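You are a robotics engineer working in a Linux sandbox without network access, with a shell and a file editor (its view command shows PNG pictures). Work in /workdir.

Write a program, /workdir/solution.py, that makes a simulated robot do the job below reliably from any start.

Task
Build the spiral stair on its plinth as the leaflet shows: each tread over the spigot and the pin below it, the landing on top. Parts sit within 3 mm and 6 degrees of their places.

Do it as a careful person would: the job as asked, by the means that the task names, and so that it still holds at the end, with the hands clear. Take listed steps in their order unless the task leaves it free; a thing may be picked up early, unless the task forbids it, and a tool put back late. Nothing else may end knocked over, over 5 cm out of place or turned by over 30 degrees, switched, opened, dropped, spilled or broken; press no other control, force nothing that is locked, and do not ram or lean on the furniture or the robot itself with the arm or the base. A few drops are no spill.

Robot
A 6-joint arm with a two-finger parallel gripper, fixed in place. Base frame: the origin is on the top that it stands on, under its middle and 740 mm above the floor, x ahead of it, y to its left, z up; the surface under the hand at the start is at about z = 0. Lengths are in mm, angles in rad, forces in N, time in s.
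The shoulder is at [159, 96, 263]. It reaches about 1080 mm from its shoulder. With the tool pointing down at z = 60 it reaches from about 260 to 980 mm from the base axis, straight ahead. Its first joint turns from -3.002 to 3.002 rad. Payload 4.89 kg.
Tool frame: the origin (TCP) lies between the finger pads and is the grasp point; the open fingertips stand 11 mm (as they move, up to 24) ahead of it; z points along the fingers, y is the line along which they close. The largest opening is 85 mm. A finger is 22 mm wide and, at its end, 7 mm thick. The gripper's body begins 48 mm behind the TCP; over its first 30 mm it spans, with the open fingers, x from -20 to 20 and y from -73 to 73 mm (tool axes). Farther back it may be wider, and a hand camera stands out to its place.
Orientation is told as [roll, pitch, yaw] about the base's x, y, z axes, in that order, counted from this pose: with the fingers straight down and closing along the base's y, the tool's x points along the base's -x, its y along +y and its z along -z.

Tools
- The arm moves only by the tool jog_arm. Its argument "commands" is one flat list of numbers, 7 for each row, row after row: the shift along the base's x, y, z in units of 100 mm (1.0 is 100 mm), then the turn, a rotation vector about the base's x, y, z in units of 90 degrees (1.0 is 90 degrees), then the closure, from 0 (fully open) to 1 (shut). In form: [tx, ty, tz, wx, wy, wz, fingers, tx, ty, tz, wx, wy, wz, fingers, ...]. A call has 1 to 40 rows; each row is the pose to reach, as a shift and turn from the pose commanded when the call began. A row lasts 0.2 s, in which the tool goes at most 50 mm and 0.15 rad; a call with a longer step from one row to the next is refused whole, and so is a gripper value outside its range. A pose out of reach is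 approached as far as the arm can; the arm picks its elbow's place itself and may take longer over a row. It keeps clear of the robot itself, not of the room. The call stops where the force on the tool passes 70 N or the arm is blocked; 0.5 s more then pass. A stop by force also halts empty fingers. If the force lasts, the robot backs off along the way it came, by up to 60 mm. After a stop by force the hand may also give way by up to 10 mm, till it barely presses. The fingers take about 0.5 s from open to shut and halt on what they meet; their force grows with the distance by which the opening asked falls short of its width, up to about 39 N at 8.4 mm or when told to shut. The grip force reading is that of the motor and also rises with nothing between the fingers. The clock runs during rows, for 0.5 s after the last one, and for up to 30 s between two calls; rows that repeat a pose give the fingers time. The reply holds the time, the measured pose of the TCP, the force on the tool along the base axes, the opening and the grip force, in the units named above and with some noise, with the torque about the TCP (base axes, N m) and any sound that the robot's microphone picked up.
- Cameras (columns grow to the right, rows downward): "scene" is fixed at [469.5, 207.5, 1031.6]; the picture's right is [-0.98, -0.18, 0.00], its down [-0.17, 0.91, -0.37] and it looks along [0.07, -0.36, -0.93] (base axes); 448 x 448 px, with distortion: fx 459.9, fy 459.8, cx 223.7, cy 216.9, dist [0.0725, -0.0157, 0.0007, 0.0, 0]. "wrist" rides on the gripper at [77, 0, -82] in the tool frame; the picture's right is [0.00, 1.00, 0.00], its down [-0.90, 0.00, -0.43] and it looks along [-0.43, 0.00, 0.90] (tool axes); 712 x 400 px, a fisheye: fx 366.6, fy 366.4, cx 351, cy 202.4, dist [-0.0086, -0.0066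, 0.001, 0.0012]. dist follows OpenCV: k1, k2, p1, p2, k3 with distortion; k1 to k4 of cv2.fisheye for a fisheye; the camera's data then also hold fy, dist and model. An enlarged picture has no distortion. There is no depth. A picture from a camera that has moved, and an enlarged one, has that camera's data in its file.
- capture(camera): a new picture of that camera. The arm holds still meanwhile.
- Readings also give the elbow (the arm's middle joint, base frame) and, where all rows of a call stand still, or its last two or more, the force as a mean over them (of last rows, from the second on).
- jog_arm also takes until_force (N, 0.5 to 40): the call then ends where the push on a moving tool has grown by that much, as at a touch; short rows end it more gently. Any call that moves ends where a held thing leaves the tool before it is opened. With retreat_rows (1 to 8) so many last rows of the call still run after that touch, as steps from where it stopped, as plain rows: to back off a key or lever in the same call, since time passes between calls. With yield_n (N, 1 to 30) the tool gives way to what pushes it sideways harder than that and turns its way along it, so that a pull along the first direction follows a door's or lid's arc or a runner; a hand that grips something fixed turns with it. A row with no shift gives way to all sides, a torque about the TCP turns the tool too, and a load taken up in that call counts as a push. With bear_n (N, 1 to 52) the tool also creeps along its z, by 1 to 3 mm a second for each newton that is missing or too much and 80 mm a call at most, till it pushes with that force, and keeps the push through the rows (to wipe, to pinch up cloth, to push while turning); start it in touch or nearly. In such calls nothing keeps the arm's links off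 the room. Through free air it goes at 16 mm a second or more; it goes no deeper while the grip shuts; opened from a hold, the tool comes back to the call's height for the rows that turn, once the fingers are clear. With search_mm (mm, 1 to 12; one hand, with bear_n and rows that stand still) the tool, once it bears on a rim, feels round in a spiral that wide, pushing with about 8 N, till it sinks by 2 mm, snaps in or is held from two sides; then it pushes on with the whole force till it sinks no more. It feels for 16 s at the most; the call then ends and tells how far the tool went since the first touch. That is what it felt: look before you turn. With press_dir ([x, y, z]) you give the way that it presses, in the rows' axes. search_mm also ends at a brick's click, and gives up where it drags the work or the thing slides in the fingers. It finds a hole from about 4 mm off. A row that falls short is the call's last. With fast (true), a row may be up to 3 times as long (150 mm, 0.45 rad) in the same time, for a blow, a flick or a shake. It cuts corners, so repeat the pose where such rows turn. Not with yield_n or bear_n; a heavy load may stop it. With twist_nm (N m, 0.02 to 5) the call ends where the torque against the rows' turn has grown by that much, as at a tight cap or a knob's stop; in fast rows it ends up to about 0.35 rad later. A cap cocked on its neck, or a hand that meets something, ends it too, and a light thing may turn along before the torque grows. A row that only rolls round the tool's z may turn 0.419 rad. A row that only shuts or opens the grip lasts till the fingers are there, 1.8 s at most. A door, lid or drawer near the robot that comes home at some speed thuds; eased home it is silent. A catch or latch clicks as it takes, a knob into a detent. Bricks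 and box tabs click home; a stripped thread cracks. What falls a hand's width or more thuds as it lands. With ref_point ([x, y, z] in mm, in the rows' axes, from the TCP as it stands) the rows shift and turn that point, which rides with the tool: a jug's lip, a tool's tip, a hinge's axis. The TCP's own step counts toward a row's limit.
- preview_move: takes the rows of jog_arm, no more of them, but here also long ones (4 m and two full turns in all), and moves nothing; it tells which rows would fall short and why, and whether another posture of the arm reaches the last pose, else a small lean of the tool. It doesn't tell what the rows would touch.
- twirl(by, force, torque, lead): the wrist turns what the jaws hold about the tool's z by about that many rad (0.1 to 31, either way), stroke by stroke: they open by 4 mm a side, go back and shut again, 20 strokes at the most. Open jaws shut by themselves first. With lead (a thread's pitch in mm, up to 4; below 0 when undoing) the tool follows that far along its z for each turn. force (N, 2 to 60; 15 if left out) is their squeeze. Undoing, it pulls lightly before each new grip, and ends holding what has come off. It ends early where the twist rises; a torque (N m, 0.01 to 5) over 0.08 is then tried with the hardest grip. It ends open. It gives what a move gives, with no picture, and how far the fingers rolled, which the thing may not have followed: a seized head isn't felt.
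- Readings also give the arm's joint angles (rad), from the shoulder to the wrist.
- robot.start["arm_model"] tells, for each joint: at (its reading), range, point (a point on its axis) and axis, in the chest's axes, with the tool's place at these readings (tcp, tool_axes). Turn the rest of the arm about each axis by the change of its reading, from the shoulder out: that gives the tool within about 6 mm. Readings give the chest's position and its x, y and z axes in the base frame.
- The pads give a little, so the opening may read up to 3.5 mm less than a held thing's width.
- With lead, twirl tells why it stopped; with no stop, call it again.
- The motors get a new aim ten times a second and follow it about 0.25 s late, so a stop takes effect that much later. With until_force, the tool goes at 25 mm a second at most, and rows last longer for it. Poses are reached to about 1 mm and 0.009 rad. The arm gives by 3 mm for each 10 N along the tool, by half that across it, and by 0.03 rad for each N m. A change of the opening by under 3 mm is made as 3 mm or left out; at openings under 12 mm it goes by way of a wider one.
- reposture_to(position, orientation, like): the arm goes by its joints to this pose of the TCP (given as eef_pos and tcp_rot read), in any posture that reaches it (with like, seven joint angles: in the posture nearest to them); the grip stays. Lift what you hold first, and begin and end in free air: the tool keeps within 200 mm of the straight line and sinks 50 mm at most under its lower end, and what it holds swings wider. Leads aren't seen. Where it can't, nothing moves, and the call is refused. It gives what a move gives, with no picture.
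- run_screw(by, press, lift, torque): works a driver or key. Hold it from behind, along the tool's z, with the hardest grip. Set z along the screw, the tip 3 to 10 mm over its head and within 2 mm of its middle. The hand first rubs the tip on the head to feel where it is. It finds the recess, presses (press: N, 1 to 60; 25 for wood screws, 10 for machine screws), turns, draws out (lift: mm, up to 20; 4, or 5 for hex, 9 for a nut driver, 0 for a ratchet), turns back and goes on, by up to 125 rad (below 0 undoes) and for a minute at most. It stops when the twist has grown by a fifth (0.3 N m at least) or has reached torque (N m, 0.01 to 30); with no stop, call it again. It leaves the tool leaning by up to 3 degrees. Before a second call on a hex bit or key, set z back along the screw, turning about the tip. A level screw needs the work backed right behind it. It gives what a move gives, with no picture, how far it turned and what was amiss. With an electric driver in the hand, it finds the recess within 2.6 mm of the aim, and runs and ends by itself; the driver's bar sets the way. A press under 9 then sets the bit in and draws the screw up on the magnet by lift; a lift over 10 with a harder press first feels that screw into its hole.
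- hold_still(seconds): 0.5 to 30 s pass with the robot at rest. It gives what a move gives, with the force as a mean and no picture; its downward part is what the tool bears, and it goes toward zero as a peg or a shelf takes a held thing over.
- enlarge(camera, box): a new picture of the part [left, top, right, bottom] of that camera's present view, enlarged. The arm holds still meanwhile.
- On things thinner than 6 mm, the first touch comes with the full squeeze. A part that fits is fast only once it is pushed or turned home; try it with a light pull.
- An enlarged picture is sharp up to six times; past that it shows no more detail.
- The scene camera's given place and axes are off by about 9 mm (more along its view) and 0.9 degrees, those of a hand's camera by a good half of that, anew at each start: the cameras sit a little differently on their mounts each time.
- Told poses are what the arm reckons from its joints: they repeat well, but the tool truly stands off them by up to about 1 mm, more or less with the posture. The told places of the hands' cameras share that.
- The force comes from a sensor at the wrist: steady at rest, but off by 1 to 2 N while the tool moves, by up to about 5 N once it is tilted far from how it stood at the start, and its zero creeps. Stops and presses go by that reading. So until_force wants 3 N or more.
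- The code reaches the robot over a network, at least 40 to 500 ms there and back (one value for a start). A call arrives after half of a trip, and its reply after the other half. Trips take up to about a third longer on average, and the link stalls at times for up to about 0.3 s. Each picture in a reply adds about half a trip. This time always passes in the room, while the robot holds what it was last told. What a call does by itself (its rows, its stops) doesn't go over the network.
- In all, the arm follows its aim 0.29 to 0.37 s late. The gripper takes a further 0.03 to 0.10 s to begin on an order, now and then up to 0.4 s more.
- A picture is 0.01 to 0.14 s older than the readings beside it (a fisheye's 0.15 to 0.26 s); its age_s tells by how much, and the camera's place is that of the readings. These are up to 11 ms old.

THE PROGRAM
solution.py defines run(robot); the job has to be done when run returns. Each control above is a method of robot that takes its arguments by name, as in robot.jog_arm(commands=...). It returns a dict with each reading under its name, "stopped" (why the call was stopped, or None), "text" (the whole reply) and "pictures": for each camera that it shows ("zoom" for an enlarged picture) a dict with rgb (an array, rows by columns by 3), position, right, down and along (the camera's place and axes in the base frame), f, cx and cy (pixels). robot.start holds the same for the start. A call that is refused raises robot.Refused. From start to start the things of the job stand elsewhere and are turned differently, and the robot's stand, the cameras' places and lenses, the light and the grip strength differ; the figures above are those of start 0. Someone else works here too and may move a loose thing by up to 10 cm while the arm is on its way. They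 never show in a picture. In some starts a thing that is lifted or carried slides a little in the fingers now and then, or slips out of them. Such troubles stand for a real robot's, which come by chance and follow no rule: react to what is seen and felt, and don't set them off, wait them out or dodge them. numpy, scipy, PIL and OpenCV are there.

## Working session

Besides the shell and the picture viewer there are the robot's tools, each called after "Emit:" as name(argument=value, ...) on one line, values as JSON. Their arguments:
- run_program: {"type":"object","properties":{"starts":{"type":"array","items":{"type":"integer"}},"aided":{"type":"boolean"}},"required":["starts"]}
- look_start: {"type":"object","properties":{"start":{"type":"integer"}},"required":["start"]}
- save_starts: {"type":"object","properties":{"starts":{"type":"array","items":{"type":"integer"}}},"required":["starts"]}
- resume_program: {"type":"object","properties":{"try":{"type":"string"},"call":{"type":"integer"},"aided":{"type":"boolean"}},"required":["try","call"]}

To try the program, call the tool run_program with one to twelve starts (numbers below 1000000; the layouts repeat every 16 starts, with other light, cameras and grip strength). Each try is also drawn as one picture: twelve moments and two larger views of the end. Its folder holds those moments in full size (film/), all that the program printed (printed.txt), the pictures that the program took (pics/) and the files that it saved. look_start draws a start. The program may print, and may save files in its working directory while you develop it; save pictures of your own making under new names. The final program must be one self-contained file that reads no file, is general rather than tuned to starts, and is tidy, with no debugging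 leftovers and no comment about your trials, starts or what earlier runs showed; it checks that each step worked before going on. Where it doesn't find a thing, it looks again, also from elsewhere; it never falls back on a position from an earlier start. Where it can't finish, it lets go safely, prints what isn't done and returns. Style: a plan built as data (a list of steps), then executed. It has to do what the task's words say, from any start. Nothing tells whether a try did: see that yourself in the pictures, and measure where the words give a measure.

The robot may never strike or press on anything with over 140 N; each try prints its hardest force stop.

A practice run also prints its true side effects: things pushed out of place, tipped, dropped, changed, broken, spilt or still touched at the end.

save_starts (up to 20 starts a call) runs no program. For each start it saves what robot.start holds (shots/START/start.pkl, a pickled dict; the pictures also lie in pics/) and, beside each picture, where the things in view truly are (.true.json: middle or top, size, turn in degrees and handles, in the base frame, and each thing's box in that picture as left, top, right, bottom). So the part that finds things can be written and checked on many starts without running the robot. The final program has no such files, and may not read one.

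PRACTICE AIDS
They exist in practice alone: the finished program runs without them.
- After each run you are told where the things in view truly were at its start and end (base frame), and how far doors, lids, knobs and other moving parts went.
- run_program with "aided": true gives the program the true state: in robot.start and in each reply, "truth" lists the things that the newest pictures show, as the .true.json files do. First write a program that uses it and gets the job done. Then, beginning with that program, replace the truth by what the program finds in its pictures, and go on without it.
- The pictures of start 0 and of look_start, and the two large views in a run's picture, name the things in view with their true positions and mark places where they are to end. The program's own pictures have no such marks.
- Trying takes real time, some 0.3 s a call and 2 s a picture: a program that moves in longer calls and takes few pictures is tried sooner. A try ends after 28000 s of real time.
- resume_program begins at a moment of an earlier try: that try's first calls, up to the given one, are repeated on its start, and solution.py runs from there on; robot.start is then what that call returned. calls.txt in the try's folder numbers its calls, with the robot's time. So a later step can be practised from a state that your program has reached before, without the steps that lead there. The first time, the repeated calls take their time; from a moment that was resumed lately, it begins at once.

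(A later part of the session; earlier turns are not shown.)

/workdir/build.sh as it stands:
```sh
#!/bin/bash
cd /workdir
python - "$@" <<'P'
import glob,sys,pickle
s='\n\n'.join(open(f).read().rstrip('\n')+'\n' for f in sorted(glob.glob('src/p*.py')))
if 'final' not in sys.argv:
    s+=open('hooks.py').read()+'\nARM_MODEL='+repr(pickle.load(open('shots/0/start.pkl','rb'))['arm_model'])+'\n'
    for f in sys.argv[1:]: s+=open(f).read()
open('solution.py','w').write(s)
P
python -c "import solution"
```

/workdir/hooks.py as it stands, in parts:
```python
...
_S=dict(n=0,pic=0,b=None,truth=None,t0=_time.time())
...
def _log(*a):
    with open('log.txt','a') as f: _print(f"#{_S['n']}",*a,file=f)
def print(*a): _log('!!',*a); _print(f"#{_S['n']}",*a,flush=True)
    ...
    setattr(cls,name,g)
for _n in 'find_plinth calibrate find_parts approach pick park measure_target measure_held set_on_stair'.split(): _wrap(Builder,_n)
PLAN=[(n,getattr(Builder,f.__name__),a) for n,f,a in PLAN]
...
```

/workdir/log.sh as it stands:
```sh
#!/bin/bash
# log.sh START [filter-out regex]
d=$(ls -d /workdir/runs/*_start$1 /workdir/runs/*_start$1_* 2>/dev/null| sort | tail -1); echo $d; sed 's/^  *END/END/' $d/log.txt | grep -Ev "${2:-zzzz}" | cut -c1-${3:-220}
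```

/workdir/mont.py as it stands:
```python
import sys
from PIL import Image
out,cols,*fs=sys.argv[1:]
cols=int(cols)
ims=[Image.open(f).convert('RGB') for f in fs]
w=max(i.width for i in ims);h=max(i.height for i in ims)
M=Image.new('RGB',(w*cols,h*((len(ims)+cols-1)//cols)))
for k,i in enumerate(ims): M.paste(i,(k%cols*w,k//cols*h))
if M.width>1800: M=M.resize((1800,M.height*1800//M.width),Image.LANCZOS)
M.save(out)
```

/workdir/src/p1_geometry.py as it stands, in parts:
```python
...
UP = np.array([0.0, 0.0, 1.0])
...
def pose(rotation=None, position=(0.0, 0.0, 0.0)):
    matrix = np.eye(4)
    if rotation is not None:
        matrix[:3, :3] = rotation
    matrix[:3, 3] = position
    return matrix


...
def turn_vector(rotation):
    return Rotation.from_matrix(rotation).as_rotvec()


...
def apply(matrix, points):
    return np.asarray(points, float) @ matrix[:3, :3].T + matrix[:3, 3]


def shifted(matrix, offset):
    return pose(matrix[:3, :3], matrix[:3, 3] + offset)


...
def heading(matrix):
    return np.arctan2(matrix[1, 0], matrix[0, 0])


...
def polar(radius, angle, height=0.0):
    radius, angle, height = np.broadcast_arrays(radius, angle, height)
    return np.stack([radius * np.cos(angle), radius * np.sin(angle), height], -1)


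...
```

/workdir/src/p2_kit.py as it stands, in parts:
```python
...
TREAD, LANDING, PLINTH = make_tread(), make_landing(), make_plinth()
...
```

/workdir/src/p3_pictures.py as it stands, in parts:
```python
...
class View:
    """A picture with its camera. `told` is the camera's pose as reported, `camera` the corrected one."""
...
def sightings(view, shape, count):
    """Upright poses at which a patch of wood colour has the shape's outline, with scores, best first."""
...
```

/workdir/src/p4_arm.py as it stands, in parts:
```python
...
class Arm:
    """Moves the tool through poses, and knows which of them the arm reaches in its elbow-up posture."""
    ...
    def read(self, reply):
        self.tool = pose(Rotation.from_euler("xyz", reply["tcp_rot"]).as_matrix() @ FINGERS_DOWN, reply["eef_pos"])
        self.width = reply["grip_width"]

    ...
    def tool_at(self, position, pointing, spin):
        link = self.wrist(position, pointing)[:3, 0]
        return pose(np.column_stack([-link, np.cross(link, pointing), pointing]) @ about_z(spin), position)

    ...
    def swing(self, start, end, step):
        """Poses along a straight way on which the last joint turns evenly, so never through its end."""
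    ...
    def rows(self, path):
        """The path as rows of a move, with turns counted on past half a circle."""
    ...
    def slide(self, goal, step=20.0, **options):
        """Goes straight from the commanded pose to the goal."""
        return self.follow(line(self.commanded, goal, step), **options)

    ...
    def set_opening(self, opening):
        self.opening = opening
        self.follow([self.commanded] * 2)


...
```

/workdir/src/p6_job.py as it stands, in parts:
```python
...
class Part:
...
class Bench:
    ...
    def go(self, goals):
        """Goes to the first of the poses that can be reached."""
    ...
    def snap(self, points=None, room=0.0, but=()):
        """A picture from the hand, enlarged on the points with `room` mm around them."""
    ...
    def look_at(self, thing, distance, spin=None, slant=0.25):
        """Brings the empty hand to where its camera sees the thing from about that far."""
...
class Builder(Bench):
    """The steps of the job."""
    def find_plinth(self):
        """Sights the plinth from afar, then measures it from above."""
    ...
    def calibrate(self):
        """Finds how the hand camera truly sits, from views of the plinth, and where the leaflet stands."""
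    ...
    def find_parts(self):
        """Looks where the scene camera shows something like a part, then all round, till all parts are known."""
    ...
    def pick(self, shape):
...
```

View /workdir/runs/011_start12/film.png

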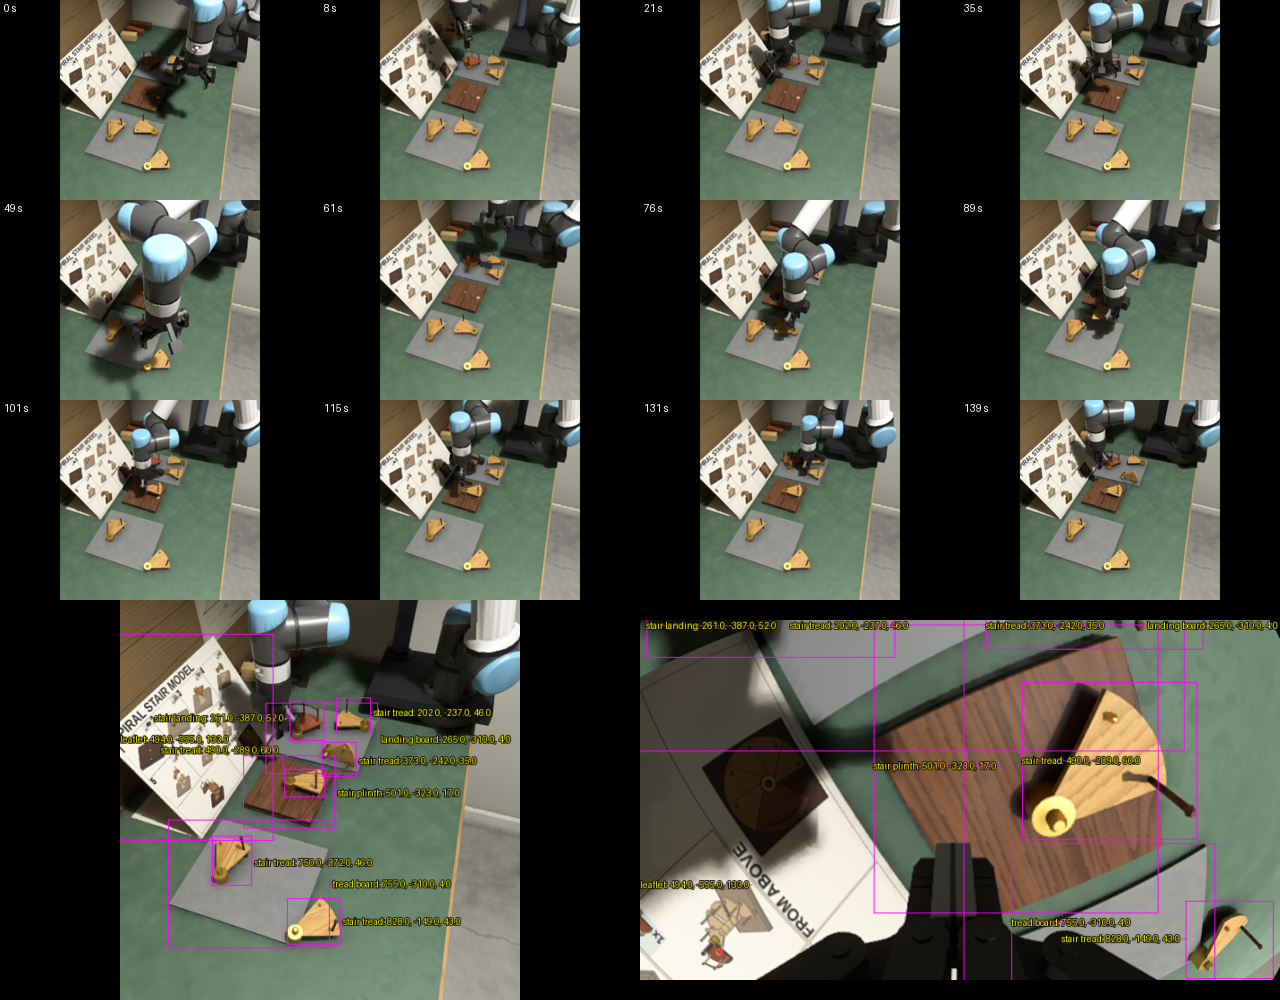

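```bash
cd /workdir && python - <<'E'
import pickle
for s in range(16):
    d=pickle.load(open(f'shots/{s}/start.pkl','rb')); print(s,d['eef_pos'],d['tcp_rot'],d['joint angles'],d['elbow'])
print(d['arm_model'])
E
python mont.py /tmp/m.png 3 shots/11/pics/*scene.png shots/10/pics/*scene.png shots/13/pics/*scene.png shots/9/pics/*scene.png shots/4/pics/*scene.png shots/12/pics/*scene.png; for s in 0 1 5 15 13 14 10; do ./log.sh $s | grep -E "approach|park" | cut -c1-130|grep -v "cost 0.0"; done
```

```text
0 [536.6, -302.3, 242.7] [0.0, 0.0, 0.0] [-0.805, 0.251, 0.0, 1.826, 2.077, 1.571, -0.805] [137.9, -70.9, 675.1]
1 [450.9, -151.1, 317.3] [0.0, 0.0, 0.0] [-0.695, -0.178, 0.0, 2.065, 1.887, 1.571, -0.695] [5.9, 54.1, 681.1]
2 [229.5, -422.7, 295.2] [0.0, 0.0, 0.0] [-1.489, -0.063, 0.0, 2.026, 1.963, 1.571, -1.489] [65.0, 27.0, 687.0]
3 [425.1, -319.0, 297.6] [-0.002, 0.0, 0.002] [-0.998, 0.007, 0.0, 1.953, 1.96, 1.571, -1.0] [67.0, 1.0, 687.9]
4 [244.3, -373.4, 274.6] [0.0, 0.0, 0.0] [-1.44, -0.143, 0.0, 2.154, 2.011, 1.571, -1.44] [58.9, 61.0, 683.8]
5 [644.8, 2.3, 248.8] [0.0, 0.002, 0.0] [-0.227, 0.288, 0.0, 1.758, 2.046, 1.571, -0.229] [179.0, -20.1, 671.1]
6 [524.0, -267.1, 265.1] [0.0, 0.0, -0.002] [-0.775, 0.161, 0.0, 1.876, 2.035, 1.571, -0.775] [113.1, -42.2, 683.0]
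7 [340.3, -401.2, 319.1] [0.0, -0.004, 0.0] [-1.239, -0.002, 0.0, 1.902, 1.902, 1.567, -1.239] [65.9, 3.1, 688.1]
8 [267.1, -390.2, 319.3] [0.0, 0.0, 0.0] [-1.391, -0.12, 0.0, 2.012, 1.892, 1.571, -1.391] [58.0, 51.9, 684.9]
9 [182.3, -563.8, 311.2] [0.0, 0.0, 0.0] [-1.592, 0.213, 0.0, 1.682, 1.895, 1.571, -1.592] [65.0, -90.0, 677.9]
10 [425.2, 459.1, 326.3] [0.0, 0.0, 0.0] [0.668, 0.223, 0.0, 1.628, 1.852, 1.571, 0.668] [130.0, 63.9, 677.0]
11 [-261.1, -730.7, 431.9] [0.0, 0.0, 0.0] [-2.154, 0.838, 0.0, 0.407, 1.244, 1.571, -2.154] [-107.9, -266.9, 548.0]
12 [611.0, -89.4, 273.9] [0.0, 0.0, 0.0] [-0.403, 0.202, 0.0, 1.799, 2.002, 1.571, -0.403] [141.0, -26.9, 679.0]
13 [522.4, 66.6, 255.1] [0.002, 0.002, 0.0] [-0.148, 0.012, 0.0, 2.066, 2.077, 1.571, -0.148] [65.9, 5.9, 688.0]
14 [519.8, -160.2, 305.4] [0.0, 0.0, 0.0] [-0.614, 0.005, 0.0, 1.932, 1.937, 1.571, -0.614] [66.0, 3.8, 688.0]
15 [429.2, 103.5, 242.6] [0.0, 0.0, 0.0] [-0.084, -0.19, 0.0, 2.285, 2.094, 1.571, -0.084] [-19.9, 13.9, 680.0]
{'at': [-0.08343, -0.19076, 0.0, 2.28411, 2.0937, 1.57062, -0.0829], 'range': [[-2.96706, 2.96706], [-1.65806, 1.95477], [0.0, 0.0], [0.03491, 2.86234], [-1.15192, 4.76475], [-2.96706, 2.96706], [-3.05433, 3.05433]], 'point': [[60.0, 0.0, 0.0], [71.5, 137.5, 0.0], [71.5, 137.5, 0.0], [-19.8, 13.7, 417.3], [318.8, -14.6, 221.7], [329.3, 111.9, 221.7], [429.0, 103.6, 121.7]], 'axis': [[0.0, 0.0, 1.0], [0.0833, 0.9965, 0.0], [0.0, 0.0, 0.0], [0.0833, 0.9965, 0.0], [-0.0833, -0.9965, 0.0], [-0.9965, 0.0833, -0.0003], [0.0003, 0.0001, -1.0]], 'slides': [False, False, False, False, False, False, False], 'tcp': [429.1, 103.6, -20.3], 'tool_axes': [[-1.0, 0.0005, -0.0003], [0.0005, 1.0, 0.0001], [0.0003, 0.0001, -1.0]]}
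#135 approach [810.6 -371.8 7.8] yaw -28.4 lean 0.3 grip w30 cost 0.1 [-3.0 -0.4 29.7] yaw 8.0 lean 180.0 cpu 0.3
#162 approach [202.2 -151.1 8.1] yaw -92.3 lean 0.5 grip w12 cost 7.2 [2.3 2.3 52.3] yaw 45.0 lean 164.0 cpu 2.9
#180 park  cpu 0.2
#165 approach [205.1 -140.9 8.5] yaw -93.5 lean 0.2 grip w12 cost 8.2 [2.6 2.6 52.9] yaw 45.0 lean 156.0 cpu 3.3
#183 park  cpu 0.3
#69 approach [318.8 -98.2 9.4] yaw -87.9 lean 0.2 grip w30 cost 0.3 [-0.9 0.0 30.0] yaw -0.0 lean 172.0 cpu 0.7
#120 approach [744.0 -42.8 4.3] yaw -171.4 lean 17.9 grip w30 cost 0.5 [-0.9 -0.1 30.0] yaw 8.0 lean 172.0 cpu 0.3
#148 approach [202.3 -93.1 8.3] yaw -92.7 lean 0.2 grip w12 cost 8.5 [4.8 4.8 52.1] yaw 45.0 lean 148.0 cpu 2.5
#166 park  cpu 0.3
#157 approach [203.2 -152.2 8.6] yaw -92.1 lean 0.3 grip w12 cost 7.2 [2.3 2.3 52.3] yaw 45.0 lean 164.0 cpu 3.7
#175 park  cpu 0.2
#101 approach [741.8 -457.2 8.5] yaw 43.3 lean 0.1 grip w30 cost 0.1 [-3.0 -0.4 29.7] yaw 8.0 lean 180.0 cpu 0.7
#127 approach [311.1 -50.2 8.1] yaw 24.9 lean 0.1 grip w12 cost 5.1 [2.9 -0.0 50.8] yaw -0.0 lean 172.0 cpu 4.8
#144 park  cpu 0.2
#173 approach [270.5 -33.9 9.0] yaw 78.0 lean 0.1 grip w30 cost 1.8 [-12.5 -3.3 24.3] yaw 15.0 lean 148.0 cpu 0.2
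#162 approach [202.5 -202.2 8.7] yaw -92.2 lean 0.4 grip w12 cost 5.6 [2.5 1.5 50.8] yaw 30.0 lean 172.0 cpu 2.6
#180 park  cpu 0.2
#390 approach [455.7 741.6 8.4] yaw 132.6 lean 0.0 grip w30 cost 0.1 [-3.0 -0.4 29.7] yaw 8.0 lean 180.0 cpu 0.9
#445 approach [5.2 273.1 8.5] yaw -19.3 lean 0.4 grip w30 cost 0.3 [-5.0 0.0 29.2] yaw -0.0 lean 172.0 cpu 0.2
#473 approach [306.5 894.6 8.6] yaw -75.1 lean 0.2 grip w14 cost 0.3 [0.9 0.2 53.3] yaw 15.0 lean 172.0 cpu 0.3
```

View /tmp/m.png

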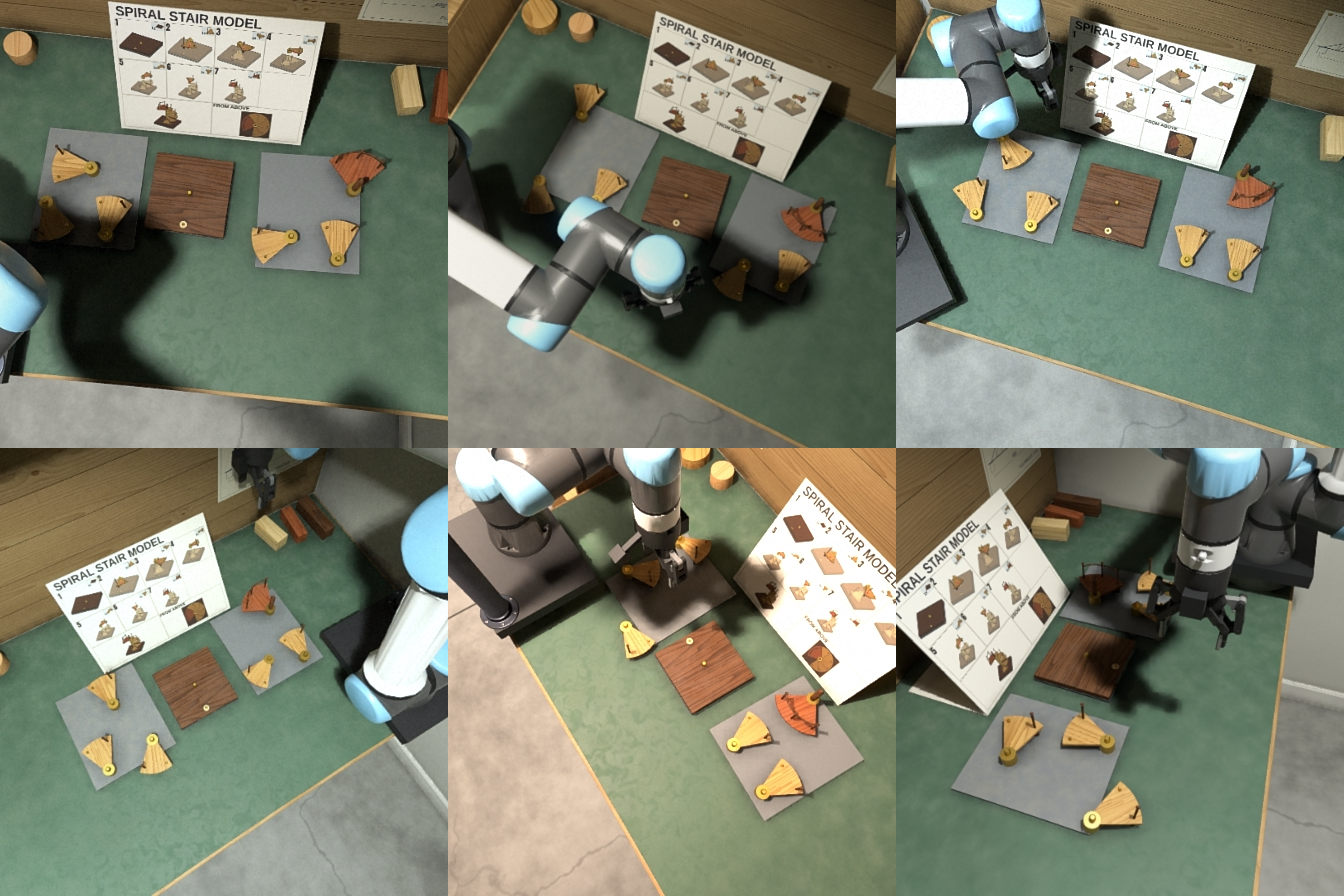

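```bash
cd /workdir && ls runs/011_start9/pics | head -60 | tr '\n' ' '; sed -n 20,54p runs/011_start9/calls.txt | cut -c1-60 | tr '\n' ';'; cat runs/011_start9/pics/$(ls runs/011_start9/pics | grep wrist.json | sed -n 3p) | head -c 900
```

```text
000_scene.json 000_scene.png 000_wrist.json 000_wrist.png 003_scene.json 003_scene.png 004_wrist.json 004_wrist.png 010_zoom.json 010_zoom.png 014_zoom.json 014_zoom.png 015_wrist.json 015_wrist.png 018_zoom.json 018_zoom.png 019_wrist.json 019_wrist.png 025_zoom.json 025_zoom.png 026_wrist.json 026_wrist.png 027_scene.json 027_scene.png 031_wrist.json 031_wrist.png 035_wrist.json 035_wrist.png 036_zoom.json 036_zoom.png 037_zoom.json 037_zoom.png 039_zoom.json 039_zoom.png 043_wrist.json 043_wrist.png 044_zoom.json 044_zoom.png 047_wrist.json 047_wrist.png 051_wrist.json 051_wrist.png 056_wrist.json 056_wrist.png 060_wrist.json 060_wrist.png 064_wrist.json 064_wrist.png 065_zoom.json 065_zoom.png 066_scene.json 066_scene.png 070_wrist.json 070_wrist.png 073_wrist.json 073_wrist.png 077_wrist.json 077_wrist.png 081_wrist.json 081_wrist.png 20 26.6 s jog_arm;21 26.6 s enlarge;22 26.7 s capture;23 30.7 s capture;24 35.6 s preview_move;25 38.3 s jog_arm;26 38.4 s capture;27 43.3 s preview_move;28 47.7 s jog_arm;29 47.8 s capture;30 52.5 s enlarge;31 52.8 s enlarge;32 53.1 s enlarge;33 53.6 s preview_move;34 58.8 s jog_arm;35 58.8 s capture;36 61.2 s enlarge;37 61.7 s preview_move;38 63.3 s jog_arm;39 63.4 s capture;40 65.9 s preview_move;41 70.8 s jog_arm;42 70.9 s capture;43 73.4 s preview_move;44 78.2 s jog_arm;45 78.2 s capture;46 80.7 s preview_move;47 84.9 s jog_arm;48 85.0 s capture;49 87.5 s preview_move;50 90.3 s jog_arm;51 90.4 s capture;52 92.6 s enlarge;53 93.1 s capture;54 95.5 s preview_move;{"position": [425.4, -215.6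, 325.9], "right": [0.644, 0.7651, -0.0012], "down": [0.6915, -0.5813, 0.4289], "along": [0.3274, -0.2769, -0.9034], "f": 366.6, "cx": 351.0, "cy": 202.4, "fy": 366.4, "dist": [-0.0086, -0.0066, 0.001, 0.0012], "model": "fisheye", "age_s": 0.169}
```

Emit:
save_starts(starts=[16,17,18,19,20,21,22,23,24,25,26,27,28,29,30,31,43,59,41,42])

```text
shots/16: start.pkl, pics/000_scene.true.json, pics/000_wrist.true.json
shots/17: start.pkl, pics/000_scene.true.json, pics/000_wrist.true.json
shots/18: start.pkl, pics/000_scene.true.json, pics/000_wrist.true.json
shots/19: start.pkl, pics/000_scene.true.json, pics/000_wrist.true.json
shots/20: start.pkl, pics/000_scene.true.json, pics/000_wrist.true.json
shots/21: start.pkl, pics/000_scene.true.json, pics/000_wrist.true.json
shots/22: start.pkl, pics/000_scene.true.json, pics/000_wrist.true.json
shots/23: start.pkl, pics/000_scene.true.json, pics/000_wrist.true.json
shots/24: start.pkl, pics/000_scene.true.json, pics/000_wrist.true.json
shots/25: start.pkl, pics/000_scene.true.json, pics/000_wrist.true.json
shots/26: start.pkl, pics/000_scene.true.json, pics/000_wrist.true.json
shots/27: start.pkl, pics/000_scene.true.json, pics/000_wrist.true.json
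shots/28: start.pkl, pics/000_scene.true.json, pics/000_wrist.true.json
shots/29: start.pkl, pics/000_scene.true.json, pics/000_wrist.true.json
shots/30: start.pkl, pics/000_scene.true.json, pics/000_wrist.true.json
shots/31: start.pkl, pics/000_scene.true.json, pics/000_wrist.true.json
shots/43: start.pkl, pics/000_scene.true.json, pics/000_wrist.true.json
shots/59: start.pkl, pics/000_scene.true.json, pics/000_wrist.true.json
shots/41: start.pkl, pics/000_scene.true.json, pics/000_wrist.true.json
shots/42: start.pkl, pics/000_scene.true.json, pics/000_wrist.true.json
```

```bash
cd /workdir && python - <<'E'
import pickle,json
for s in sorted([*range(32),43,59,41,42],key=lambda s:(s%16,s)):
    d=pickle.load(open(f'shots/{s}/start.pkl','rb')); t=json.load(open(f'shots/{s}/pics/000_scene.true.json'))
    t=t if isinstance(t,list) else t['things']
    if s%16 in(0,4,9,10,11,12): print(s,d['eef_pos'],d['pictures']['scene']['position'],[x['centre'][:2] for x in t if 'stair' in x['name']][:4])
E
cd runs/011_start9/pics; python /workdir/mont.py /tmp/m.png 2 031_wrist.png 043_wrist.png 047_wrist.png 051_wrist.png 056_wrist.png 060_wrist.png
```

```text
0 [536.6, -302.3, 242.7] [ 469.5  207.5 1031.6] [[502.0, -277.0], [735.0, -262.0], [782.0, -28.0], [842.0, -388.0]]
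16 [263.9, -361.3, 330.1] [ 755.    31.5 1055.7] [[502.0, -277.0], [735.0, -262.0], [782.0, -28.0], [842.0, -388.0]]
4 [244.3, -373.4, 274.6] [  12.1 -772.7  981.1] [[255.0, -528.0], [266.0, -223.0], [149.0, -368.0], [421.0, -232.0]]
20 [129.4, -631.0, 261.5] [ -102.7 -1087.8   752.9] [[255.0, -528.0], [266.0, -223.0], [149.0, -368.0], [421.0, -232.0]]
9 [182.3, -563.8, 311.2] [ 626.1   14.2 1029.8] [[519.0, -287.0], [817.0, -237.0], [701.0, -178.0], [735.0, -389.0]]
25 [271.3, -554.3, 322.3] [ 475.3   -4.1 1007.6] [[519.0, -287.0], [817.0, -237.0], [701.0, -178.0], [735.0, -389.0]]
41 [577.7, 39.6, 331.7] [ 683.8   -9.5 1027.4] [[519.0, -287.0], [817.0, -237.0], [701.0, -178.0], [735.0, -389.0]]
10 [425.2, 459.1, 326.3] [ 581.5  421.5 1378.5] [[168.0, 604.0], [39.0, 262.0], [82.0, 418.0], [-164.0, 446.0]]
26 [33.2, 535.6, 311.4] [ 374.9  405.9 1064.2] [[168.0, 604.0], [39.0, 262.0], [82.0, 418.0], [-164.0, 446.0]]
42 [-192.3, 529.6, 329.5] [883.7 595.7 777.8] [[168.0, 604.0], [39.0, 262.0], [82.0, 418.0], [-164.0, 446.0]]
11 [-261.1, -730.7, 431.9] [ -17.3 -626.  1205. ] [[313.0, -522.0], [228.0, -226.0], [237.0, -354.0], [348.0, -259.0]]
27 [-162.4, -758.7, 350.9] [   6.2 -871.4 1077.2] [[313.0, -522.0], [228.0, -226.0], [237.0, -354.0], [348.0, -259.0]]
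43 [-195.8, -751.2, 299.5] [-109.3 -640.1 1116.2] [[313.0, -522.0], [228.0, -226.0], [237.0, -354.0], [348.0, -259.0]]
59 [468.3, -254.0, 345.9] [ -67.2 -442.2 1052. ] [[313.0, -522.0], [228.0, -226.0], [237.0, -354.0], [348.0, -260.0]]
12 [611.0, -89.4, 273.9] [1129.8  -39.3  775.6] [[501.0, -323.0], [828.0, -149.0], [696.0, -237.0], [750.0, -372.0]]
28 [437.1, -362.1, 313.4] [ 548.3   34.8 1012.5] [[501.0, -323.0], [828.0, -149.0], [696.0, -237.0], [750.0, -373.0]]
```

View /tmp/m.png

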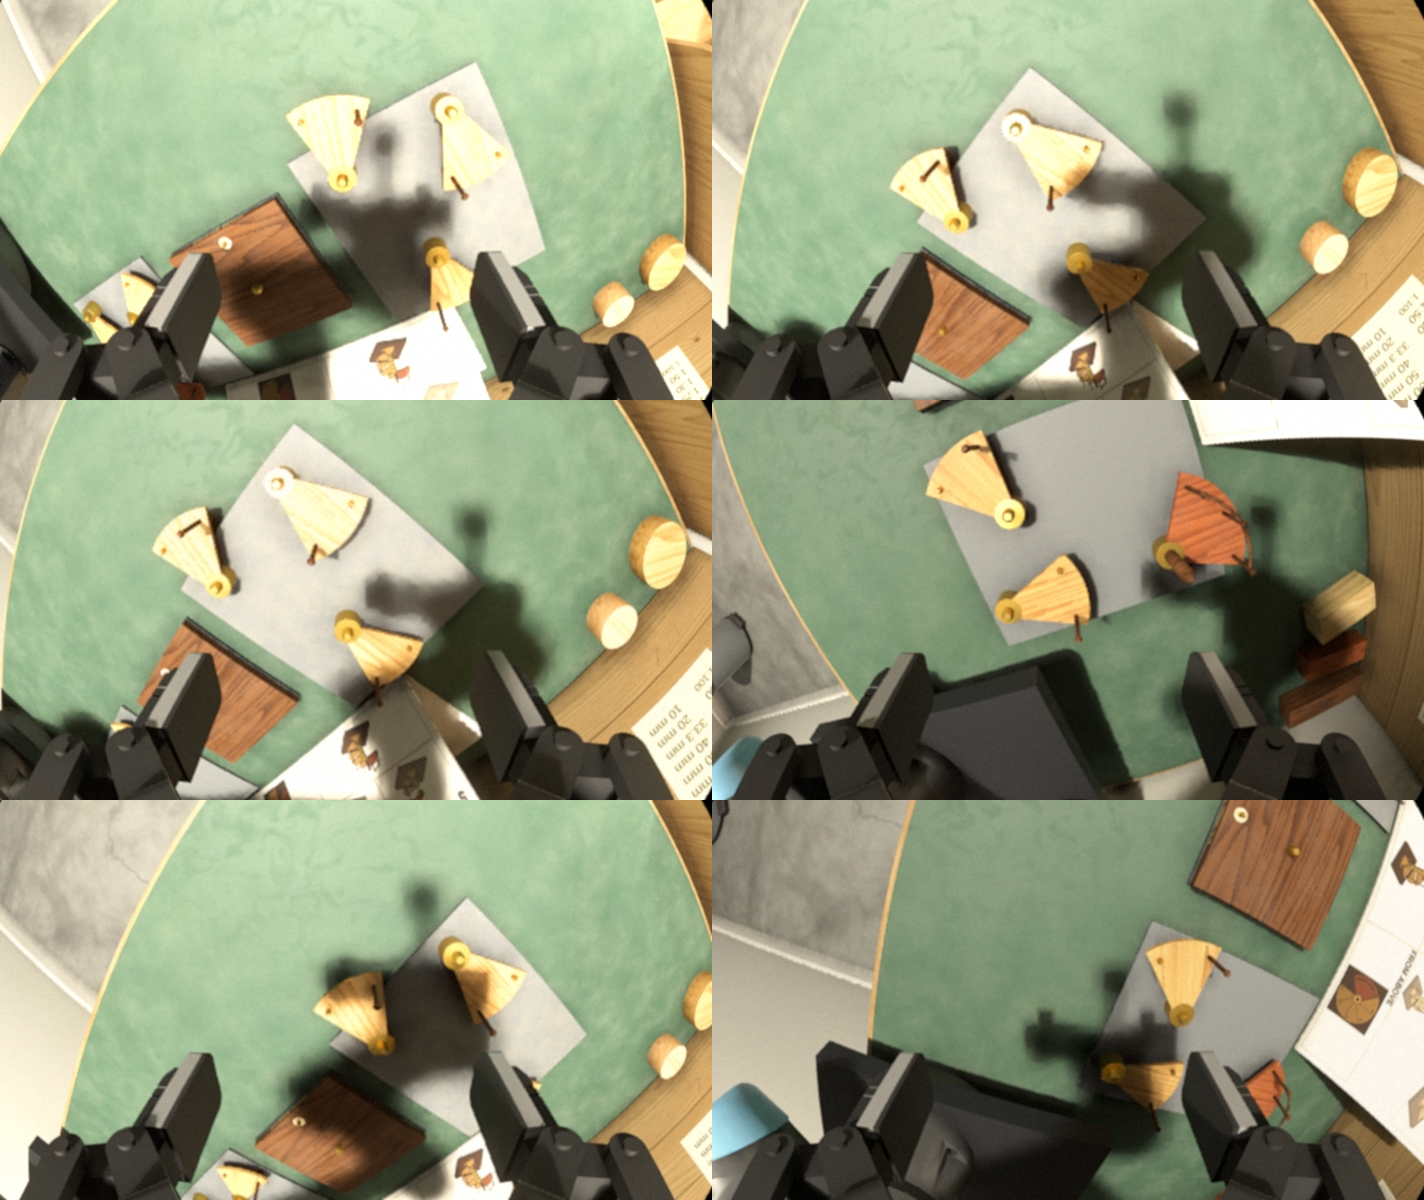

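```bash
cd /workdir && cat >> dev.py <<'E'
def load_view(path):
    d=json.load(open(path.replace('.png','.json'))); d['rgb']=np.array(Image.open(path).convert('RGB')); return View(d)
E
cat > t3.py <<'E'
from dev import *
for n in ('027_scene','031_wrist','043_wrist','047_wrist','056_wrist'):
    v=load_view(f'runs/011_start9/pics/{n}.png')
    print(n,[(round(float(s),2),apply(p,TREAD.middle)[:2].round().tolist()) for s,p in sightings(v,TREAD,14)])
E
python t3.py
```

```text
027_scene [(2.98, [705.0, -195.0]), (2.85, [220.0, -245.0]), (2.7, [820.0, -255.0]), (2.45, [735.0, -405.0]), (1.39, [390.0, -500.0]), (1.34, [340.0, -225.0]), (1.3, [575.0, -260.0]), (1.28, [675.0, -685.0]), (1.23, [440.0, -670.0]), (1.23, [470.0, -250.0]), (1.17, [-80.0, -555.0]), (1.12, [75.0, -595.0]), (1.06, [-10.0, -615.0]), (1.05, [560.0, -680.0])]
031_wrist [(1.36, [1050.0, -565.0]), (1.26, [600.0, -495.0]), (1.24, [215.0, -225.0]), (1.21, [965.0, -590.0]), (1.07, [930.0, -675.0]), (1.01, [735.0, -680.0]), (0.98, [1140.0, -280.0]), (0.97, [255.0, -415.0]), (0.96, [465.0, -315.0]), (0.96, [1140.0, -560.0]), (0.88, [735.0, -370.0]), (0.88, [710.0, -285.0]), (0.88, [-420.0, -250.0]), (0.87, [415.0, -460.0])]
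043_wrist [(2.54, [735.0, -385.0]), (1.16, [950.0, -595.0]), (1.05, [1065.0, -565.0]), (1.04, [470.0, -315.0]), (1.0, [600.0, -240.0]), (0.96, [670.0, -685.0]), (0.94, [700.0, -575.0]), (0.92, [345.0, -255.0]), (0.88, [570.0, -340.0]), (0.88, [595.0, -485.0]), (0.86, [705.0, -180.0]), (0.86, [875.0, -670.0]), (0.81, [850.0, -375.0]), (0.81, [115.0, 75.0])]
047_wrist [(1.24, [490.0, -340.0]), (1.07, [945.0, -600.0]), (1.03, [725.0, -415.0]), (1.01, [-115.0, 35.0]), (0.99, [1060.0, -575.0]), (0.96, [595.0, -315.0]), (0.94, [605.0, -480.0]), (0.92, [380.0, -270.0]), (0.9, [580.0, -215.0]), (0.9, [325.0, -300.0]), (0.88, [705.0, -180.0]), (0.87, [585.0, -605.0]), (0.83, [700.0, -580.0]), (0.8, [660.0, -750.0])]
056_wrist [(1.31, [705.0, -175.0]), (1.3, [960.0, -570.0]), (1.3, [810.0, -230.0]), (1.22, [1055.0, -560.0]), (1.04, [360.0, -200.0]), (1.03, [595.0, -495.0]), (1.0, [495.0, -75.0]), (0.97, [820.0, -655.0]), (0.97, [575.0, -210.0]), (0.93, [490.0, -335.0]), (0.82, [430.0, -95.0]), (0.82, [470.0, -235.0]), (0.79, [880.0, -1085.0]), (0.77, [570.0, -335.0])]
```

```bash
cd /workdir && python - <<'E'
s=open('hooks.py').read()
s=s.replace("for _n in 'find_plinth","""_follow=Arm.follow
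def _f(self,path,**o):
    r=_follow(self,path,**o)
    if not r and (o or len(path)<4): _log('   err',len(path),(self.tool-path[-1])[:3,3],np.round(np.degrees(turn_vector(self.tool[:3,:3]@path[-1][:3,:3].T)),2).tolist())
    return r
Arm.follow=_f
for _n in 'find_plinth""")
open('hooks.py','w').write(s)
E
cat > x_drop.py <<'E'

def _run(robot):
    b=Builder(robot); arm=b.arm; _S['b']=b
    if robot.start['eef_pos'][0]<-100:
        p=arm.tool[:3,3]
        path=arm.swing(arm.tool,arm.tool_at(p+[400,200,0],-UP,-1.5),30)
        print(robot.preview_move(commands=arm.rows(path))['text'])
        r=robot.jog_arm(commands=arm.rows(path)); print(r['text'],r['stopped'])
        return
    b.find_plinth(); b.calibrate(); b.find_parts()
    rng=np.random.default_rng(int(abs(robot.start['eef_pos'][0])))
    front=heading(b.leaflet.place)+np.pi
    spots=[(190,-170),(230,0),(190,170)]
    for k,shape in enumerate([TREAD,LANDING,TREAD,TREAD]):
        try:
            b.pick(shape)
            here=(arm.tool@b.held.place)[:3,3]*[1,1,0]
            if k<3: here=b.stair.place[:3,3]+polar(spots[k][0],front)+polar(spots[k][1],front+np.pi/2)
            goals=[]
            for _ in range(200):
                a=rng.uniform(0,6.28); l=rng.uniform(1.25,1.5) if k<3 else 1.0
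                goals.append(arm.tool_at(here+UP*(105 if k<3 else 135),polar(np.sin(l),a,-np.cos(l)),rng.uniform(-2.9,2.9)))
            b.go(goals)
            arm.set_opening(85.0); b.held=None
            arm.slide(shifted(arm.commanded,UP*120))
            part=Part(shape,pose(None,here-shape.middle*[1,1,0]))
            for spin in (-1.5,1.0):
                b.look_at(part,330,spin,0.35); b.snap(); b.snap(apply(part.place,shape.wire),60)
        except Setback as e:
            print(k,e); b.held=None
    robot.capture(camera='scene')
E
./build.sh x_drop.py
```

```text
(no output)
```

Emit:
run_program(starts=[11,7,3,6,15,1], aided=true)

```text
start 11: the program ran to its end; ended at 1 s after 2 calls; force stops 0; side effects: none; picture: runs/013_start11/film.png
truly, at the start (base frame, mm): stair plinth middle [313.0, -522.0, 17.0], turned -92.0 degrees; stair tread middle [228.0, -226.0, 46.0], turned -153.0 degrees; stair tread middle [237.0, -354.0, 46.0], turned -6.0 degrees; stair tread middle [348.0, -259.0, 46.0], turned 91.0 degrees; stair tread middle [222.0, -721.0, 46.0], turned 111.0 degrees; stair tread middle [231.0, -859.0, 46.0], turned 0.0 degrees; stair landing middle [398.0, -884.0, 52.0], turned -20.0 degrees
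truly, at the end (base frame, mm): stair plinth middle [313.0, -522.0, 17.0], turned -92.0 degrees; stair tread middle [228.0, -226.0, 46.0], turned -153.0 degrees; stair tread middle [237.0, -354.0, 46.0], turned -6.0 degrees; stair tread middle [348.0, -259.0, 46.0], turned 91.0 degrees; stair tread middle [222.0, -721.0, 46.0], turned 111.0 degrees; stair tread middle [231.0, -859.0, 46.0], turned 0.0 degrees; stair landing middle [398.0, -884.0, 52.0], turned -20.0 degrees
#1 would fall short: row 1, 2, 3, 4, 5, 6, 7, 8, 9, 10, 11, 12, 13, 14, 15 (row 1: the arm would meet the robot's body; short by 27.0 mm and 0.017 rad; another posture of the arm reaches the last pose)
#2 clock: 1.1
eef_pos: [-259.0, -729.6, 431.6]
tcp_rot: [0.0, 0.0, 0.0]
ft_force: [-0.1, 0.0, 0.0]
wrist_torque: [0.0, -0.04, 0.0]
grip_width: 85.1
finger_force: 0.0
joint angles: [-2.152, 0.827, 0.0, 0.426, 1.253, 1.571, -2.152]
elbow: [-105.9, -264.9, 550.9]
out of reach, approached as far as the arm can: row 1 (row 1: the arm would meet the robot's body; short by 27.0 mm and 0.017 rad)
joints allow a turn about the tool's z of: [5.061, -0.873]
chest position: [-0.0, 0.1, 263.0]
chest axes: [[1.0, 0.0, 0.0], [0.0, 1.0, 0.0], [0.0, 0.0, 1.0]] None
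#2 END built 0 calls 2 real 1 cpu 0

start 7: the program ran to its end; ended at 205 s after 120 calls; force stops 0; side effects: none; picture: runs/013_start7/film.png
truly, at the start (base frame, mm): stair plinth middle [503.0, -263.0, 17.0], turned 171.0 degrees; stair tread middle [720.0, -191.0, 46.0], turned 169.0 degrees; stair tread middle [716.0, -4.0, 38.0], turned 174.0 degrees; stair tread middle [848.0, -175.0, 46.0], turned -5.0 degrees; stair tread middle [323.0, -187.0, 46.0], turned -85.0 degrees; stair tread middle [202.0, -188.0, 46.0], turned -92.0 degrees; stair landing middle [184.0, -328.0, 52.0], turned -167.0 degrees; leaflet middle [502.0, -510.0, 133.0], turned 180.0 degrees; landing board middle [265.0, -260.0, 4.0], turned 180.0 degrees; lime spindle blank middle [50.0, -563.0, 23.0], turned 101.0 degrees
truly, at the end (base frame, mm): stair plinth middle [503.0, -263.0, 17.0], turned 171.0 degrees; stair tread middle [359.0, -176.0, 18.0], turned -169.0 degrees; stair tread middle [694.0, -143.0, 42.0], turned -93.0 degrees; stair tread middle [848.0, -175.0, 46.0], turned -5.0 degrees; stair tread middle [287.0, -244.0, 46.0], turned -82.0 degrees; stair tread middle [202.0, -188.0, 46.0], turned -92.0 degrees; stair landing middle [337.0, -74.0, 43.0], turned -4.0 degrees; tread board middle [755.0, -260.0, 4.0], turned 180.0 degrees
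#45 0 the tread is no longer where it was
#120 END built 0 calls 120 real 187 cpu 31

start 3: the program ran to its end; ended at 252 s after 207 calls; force stops 0; side effects: none; picture: runs/013_start3/film.png
truly, at the start (base frame, mm): stair plinth middle [304.0, -542.0, 17.0], turned -90.0 degrees; stair tread middle [230.0, -212.0, 46.0], turned 154.0 degrees; stair tread middle [129.0, -375.0, 38.0], turned -88.0 degrees; stair tread middle [352.0, -248.0, 46.0], turned -91.0 degrees; stair tread middle [237.0, -727.0, 46.0], turned 5.0 degrees; stair tread middle [237.0, -848.0, 46.0], turned -2.0 degrees; stair landing middle [380.0, -863.0, 52.0], turned 12.0 degrees; tread board middle [292.0, -295.0, 4.0], turned -89.0 degrees; leaflet middle [562.0, -579.0, 133.0], turned -90.0 degrees; pear bowl blank middle [630.0, -85.0, 21.0], turned -171.0 degrees
truly, at the end (base frame, mm): stair plinth middle [304.0, -542.0, 17.0], turned -90.0 degrees; stair tread middle [230.0, -212.0, 46.0], turned 154.0 degrees; stair tread middle [156.0, -708.0, 42.0], turned 74.0 degrees; stair tread middle [333.0, -111.0, 27.0], turned 116.0 degrees; stair tread middle [18.0, -376.0, 38.0], turned -136.0 degrees; stair tread middle [237.0, -848.0, 46.0], turned -2.0 degrees; stair landing middle [-5.0, -539.0, 44.0], turned -150.0 degrees; tread board middle [292.0, -295.0, 4.0], turned -89.0 degrees; pear bowl blank middle [630.0, -85.0, 21.0], turned -171.0 degrees; oak bowl blank middle [615.0, 35.0, 17.0], turned -126.0 degrees
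#91 0 the arm fell short
#207 END built 0 calls 207 real 242 cpu 29

start 6: the program ran to its end; ended at 232 s after 265 calls; force stops 0; side effects: none; picture: runs/013_start6/film.png
truly, at the start (base frame, mm): stair plinth middle [261.0, -543.0, 17.0], turned -79.0 degrees; stair tread middle [249.0, -183.0, 46.0], turned 98.0 degrees; stair tread middle [229.0, -357.0, 46.0], turned -8.0 degrees; stair tread middle [368.0, -328.0, 46.0], turned 165.0 degrees; stair tread middle [231.0, -742.0, 46.0], turned 1.0 degrees; stair tread middle [223.0, -863.0, 46.0], turned -6.0 degrees; stair landing middle [359.0, -840.0, 52.0], turned -178.0 degrees; pear bowl blank middle [630.0, -85.0, 21.0], turned -171.0 degrees; leaflet middle [550.0, -540.0, 133.0], turned -90.0 degrees; tread board middle [304.0, -301.0, 4.0], turned -92.0 degrees; oak bowl blank middle [615.0, 35.0, 17.0], turned -126.0 degrees
truly, at the end (base frame, mm): stair plinth middle [261.0, -543.0, 17.0], turned -79.0 degrees; stair tread middle [249.0, -183.0, 46.0], turned 98.0 degrees; stair tread middle [20.0, -393.0, 27.0], turned -173.0 degrees; stair tread middle [328.0, -348.0, 35.0], turned 177.0 degrees; stair tread middle [93.0, -733.0, 27.0], turned 171.0 degrees; stair tread middle [223.0, -863.0, 46.0], turned -6.0 degrees; stair landing middle [-16.0, -457.0, 44.0], turned 150.0 degrees; tread board middle [304.0, -301.0, 4.0], turned -92.0 degrees; leaflet middle [550.0, -540.0, 133.0], turned -90.0 degrees; pear bowl blank middle [630.0, -85.0, 21.0], turned -171.0 degrees
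#265 END built 0 calls 265 real 219 cpu 30

start 15: the program ran to its end; ended at 153 s after 80 calls; force stops 1, the hardest at 89 N; side effects: stair landing is still touched; picture: runs/013_start15/film.png
truly, at the start (base frame, mm): stair plinth middle [511.0, -269.0, 17.0], turned 172.0 degrees; stair tread middle [817.0, -187.0, 46.0], turned -90.0 degrees; stair tread middle [738.0, 5.0, 38.0], turned 87.0 degrees; stair tread middle [839.0, -331.0, 46.0], turned -15.0 degrees; stair tread middle [323.0, -187.0, 46.0], turned -85.0 degrees; stair tread middle [202.0, -187.0, 46.0], turned -92.0 degrees; stair landing middle [238.0, -309.0, 52.0], turned 94.0 degrees
truly, at the end (base frame, mm): stair plinth middle [511.0, -269.0, 17.0], turned 172.0 degrees; stair tread middle [236.0, -157.0, 28.0], turned -168.0 degrees; stair tread middle [738.0, 5.0, 38.0], turned 87.0 degrees; stair tread middle [839.0, -331.0, 46.0], turned -15.0 degrees; stair tread middle [291.0, -224.0, 46.0], turned -84.0 degrees; stair tread middle [200.0, -188.0, 46.0], turned -95.0 degrees; stair landing middle [364.0, -43.0, 40.0], turned -152.0 degrees; landing board middle [265.0, -260.0, 4.0], turned 180.0 degrees; leaflet middle [510.0, -500.0, 133.0], turned 180.0 degrees
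#42 0 the tread is no longer where it was
#77 2 the arm fell short
#79 3 stopped in row 2: the force on the tool passed its limit at 89 N (the readings are from after the stop); the commanded pose is now the measured one
#80 END built 0 calls 80 real 141 cpu 25

start 1: the program ran to its end; ended at 194 s after 119 calls; force stops 0; side effects: none; picture: runs/013_start1/film.png
truly, at the start (base frame, mm): stair plinth middle [493.0, -247.0, 17.0], turned -180.0 degrees; stair tread middle [825.0, -171.0, 46.0], turned 107.0 degrees; stair tread middle [696.0, -187.0, 46.0], turned -96.0 degrees; stair tread middle [805.0, -321.0, 46.0], turned -132.0 degrees; stair tread middle [324.0, -180.0, 46.0], turned -86.0 degrees; stair tread middle [203.0, -177.0, 46.0], turned -93.0 degrees; stair landing middle [260.0, -328.0, 52.0], turned 165.0 degrees; landing board middle [265.0, -251.0, 4.0], turned 179.0 degrees; leaflet middle [512.0, -505.0, 133.0], turned -180.0 degrees
truly, at the end (base frame, mm): stair plinth middle [493.0, -247.0, 17.0], turned -180.0 degrees; stair tread middle [825.0, -171.0, 46.0], turned 107.0 degrees; stair tread middle [185.0, -94.0, 37.0], turned -65.0 degrees; stair tread middle [783.0, -317.0, 46.0], turned 169.0 degrees; stair tread middle [314.0, -177.0, 46.0], turned -84.0 degrees; stair landing middle [461.0, 29.0, 44.0], turned -1.0 degrees; tread board middle [755.0, -260.0, 4.0], turned 180.0 degrees; pear bowl blank middle [965.0, -580.0, 21.0], turned 99.0 degrees; leaflet middle [512.0, -505.0, 133.0], turned -180.0 degrees
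#47 0 stopped in row 9: the held thing left the tool; the commanded pose is now the measured one
#94 2 stopped in row 15: the arm was blocked (forearm on something outside); the commanded pose is now the measured one
#119 END built 0 calls 119 real 170 cpu 26
```

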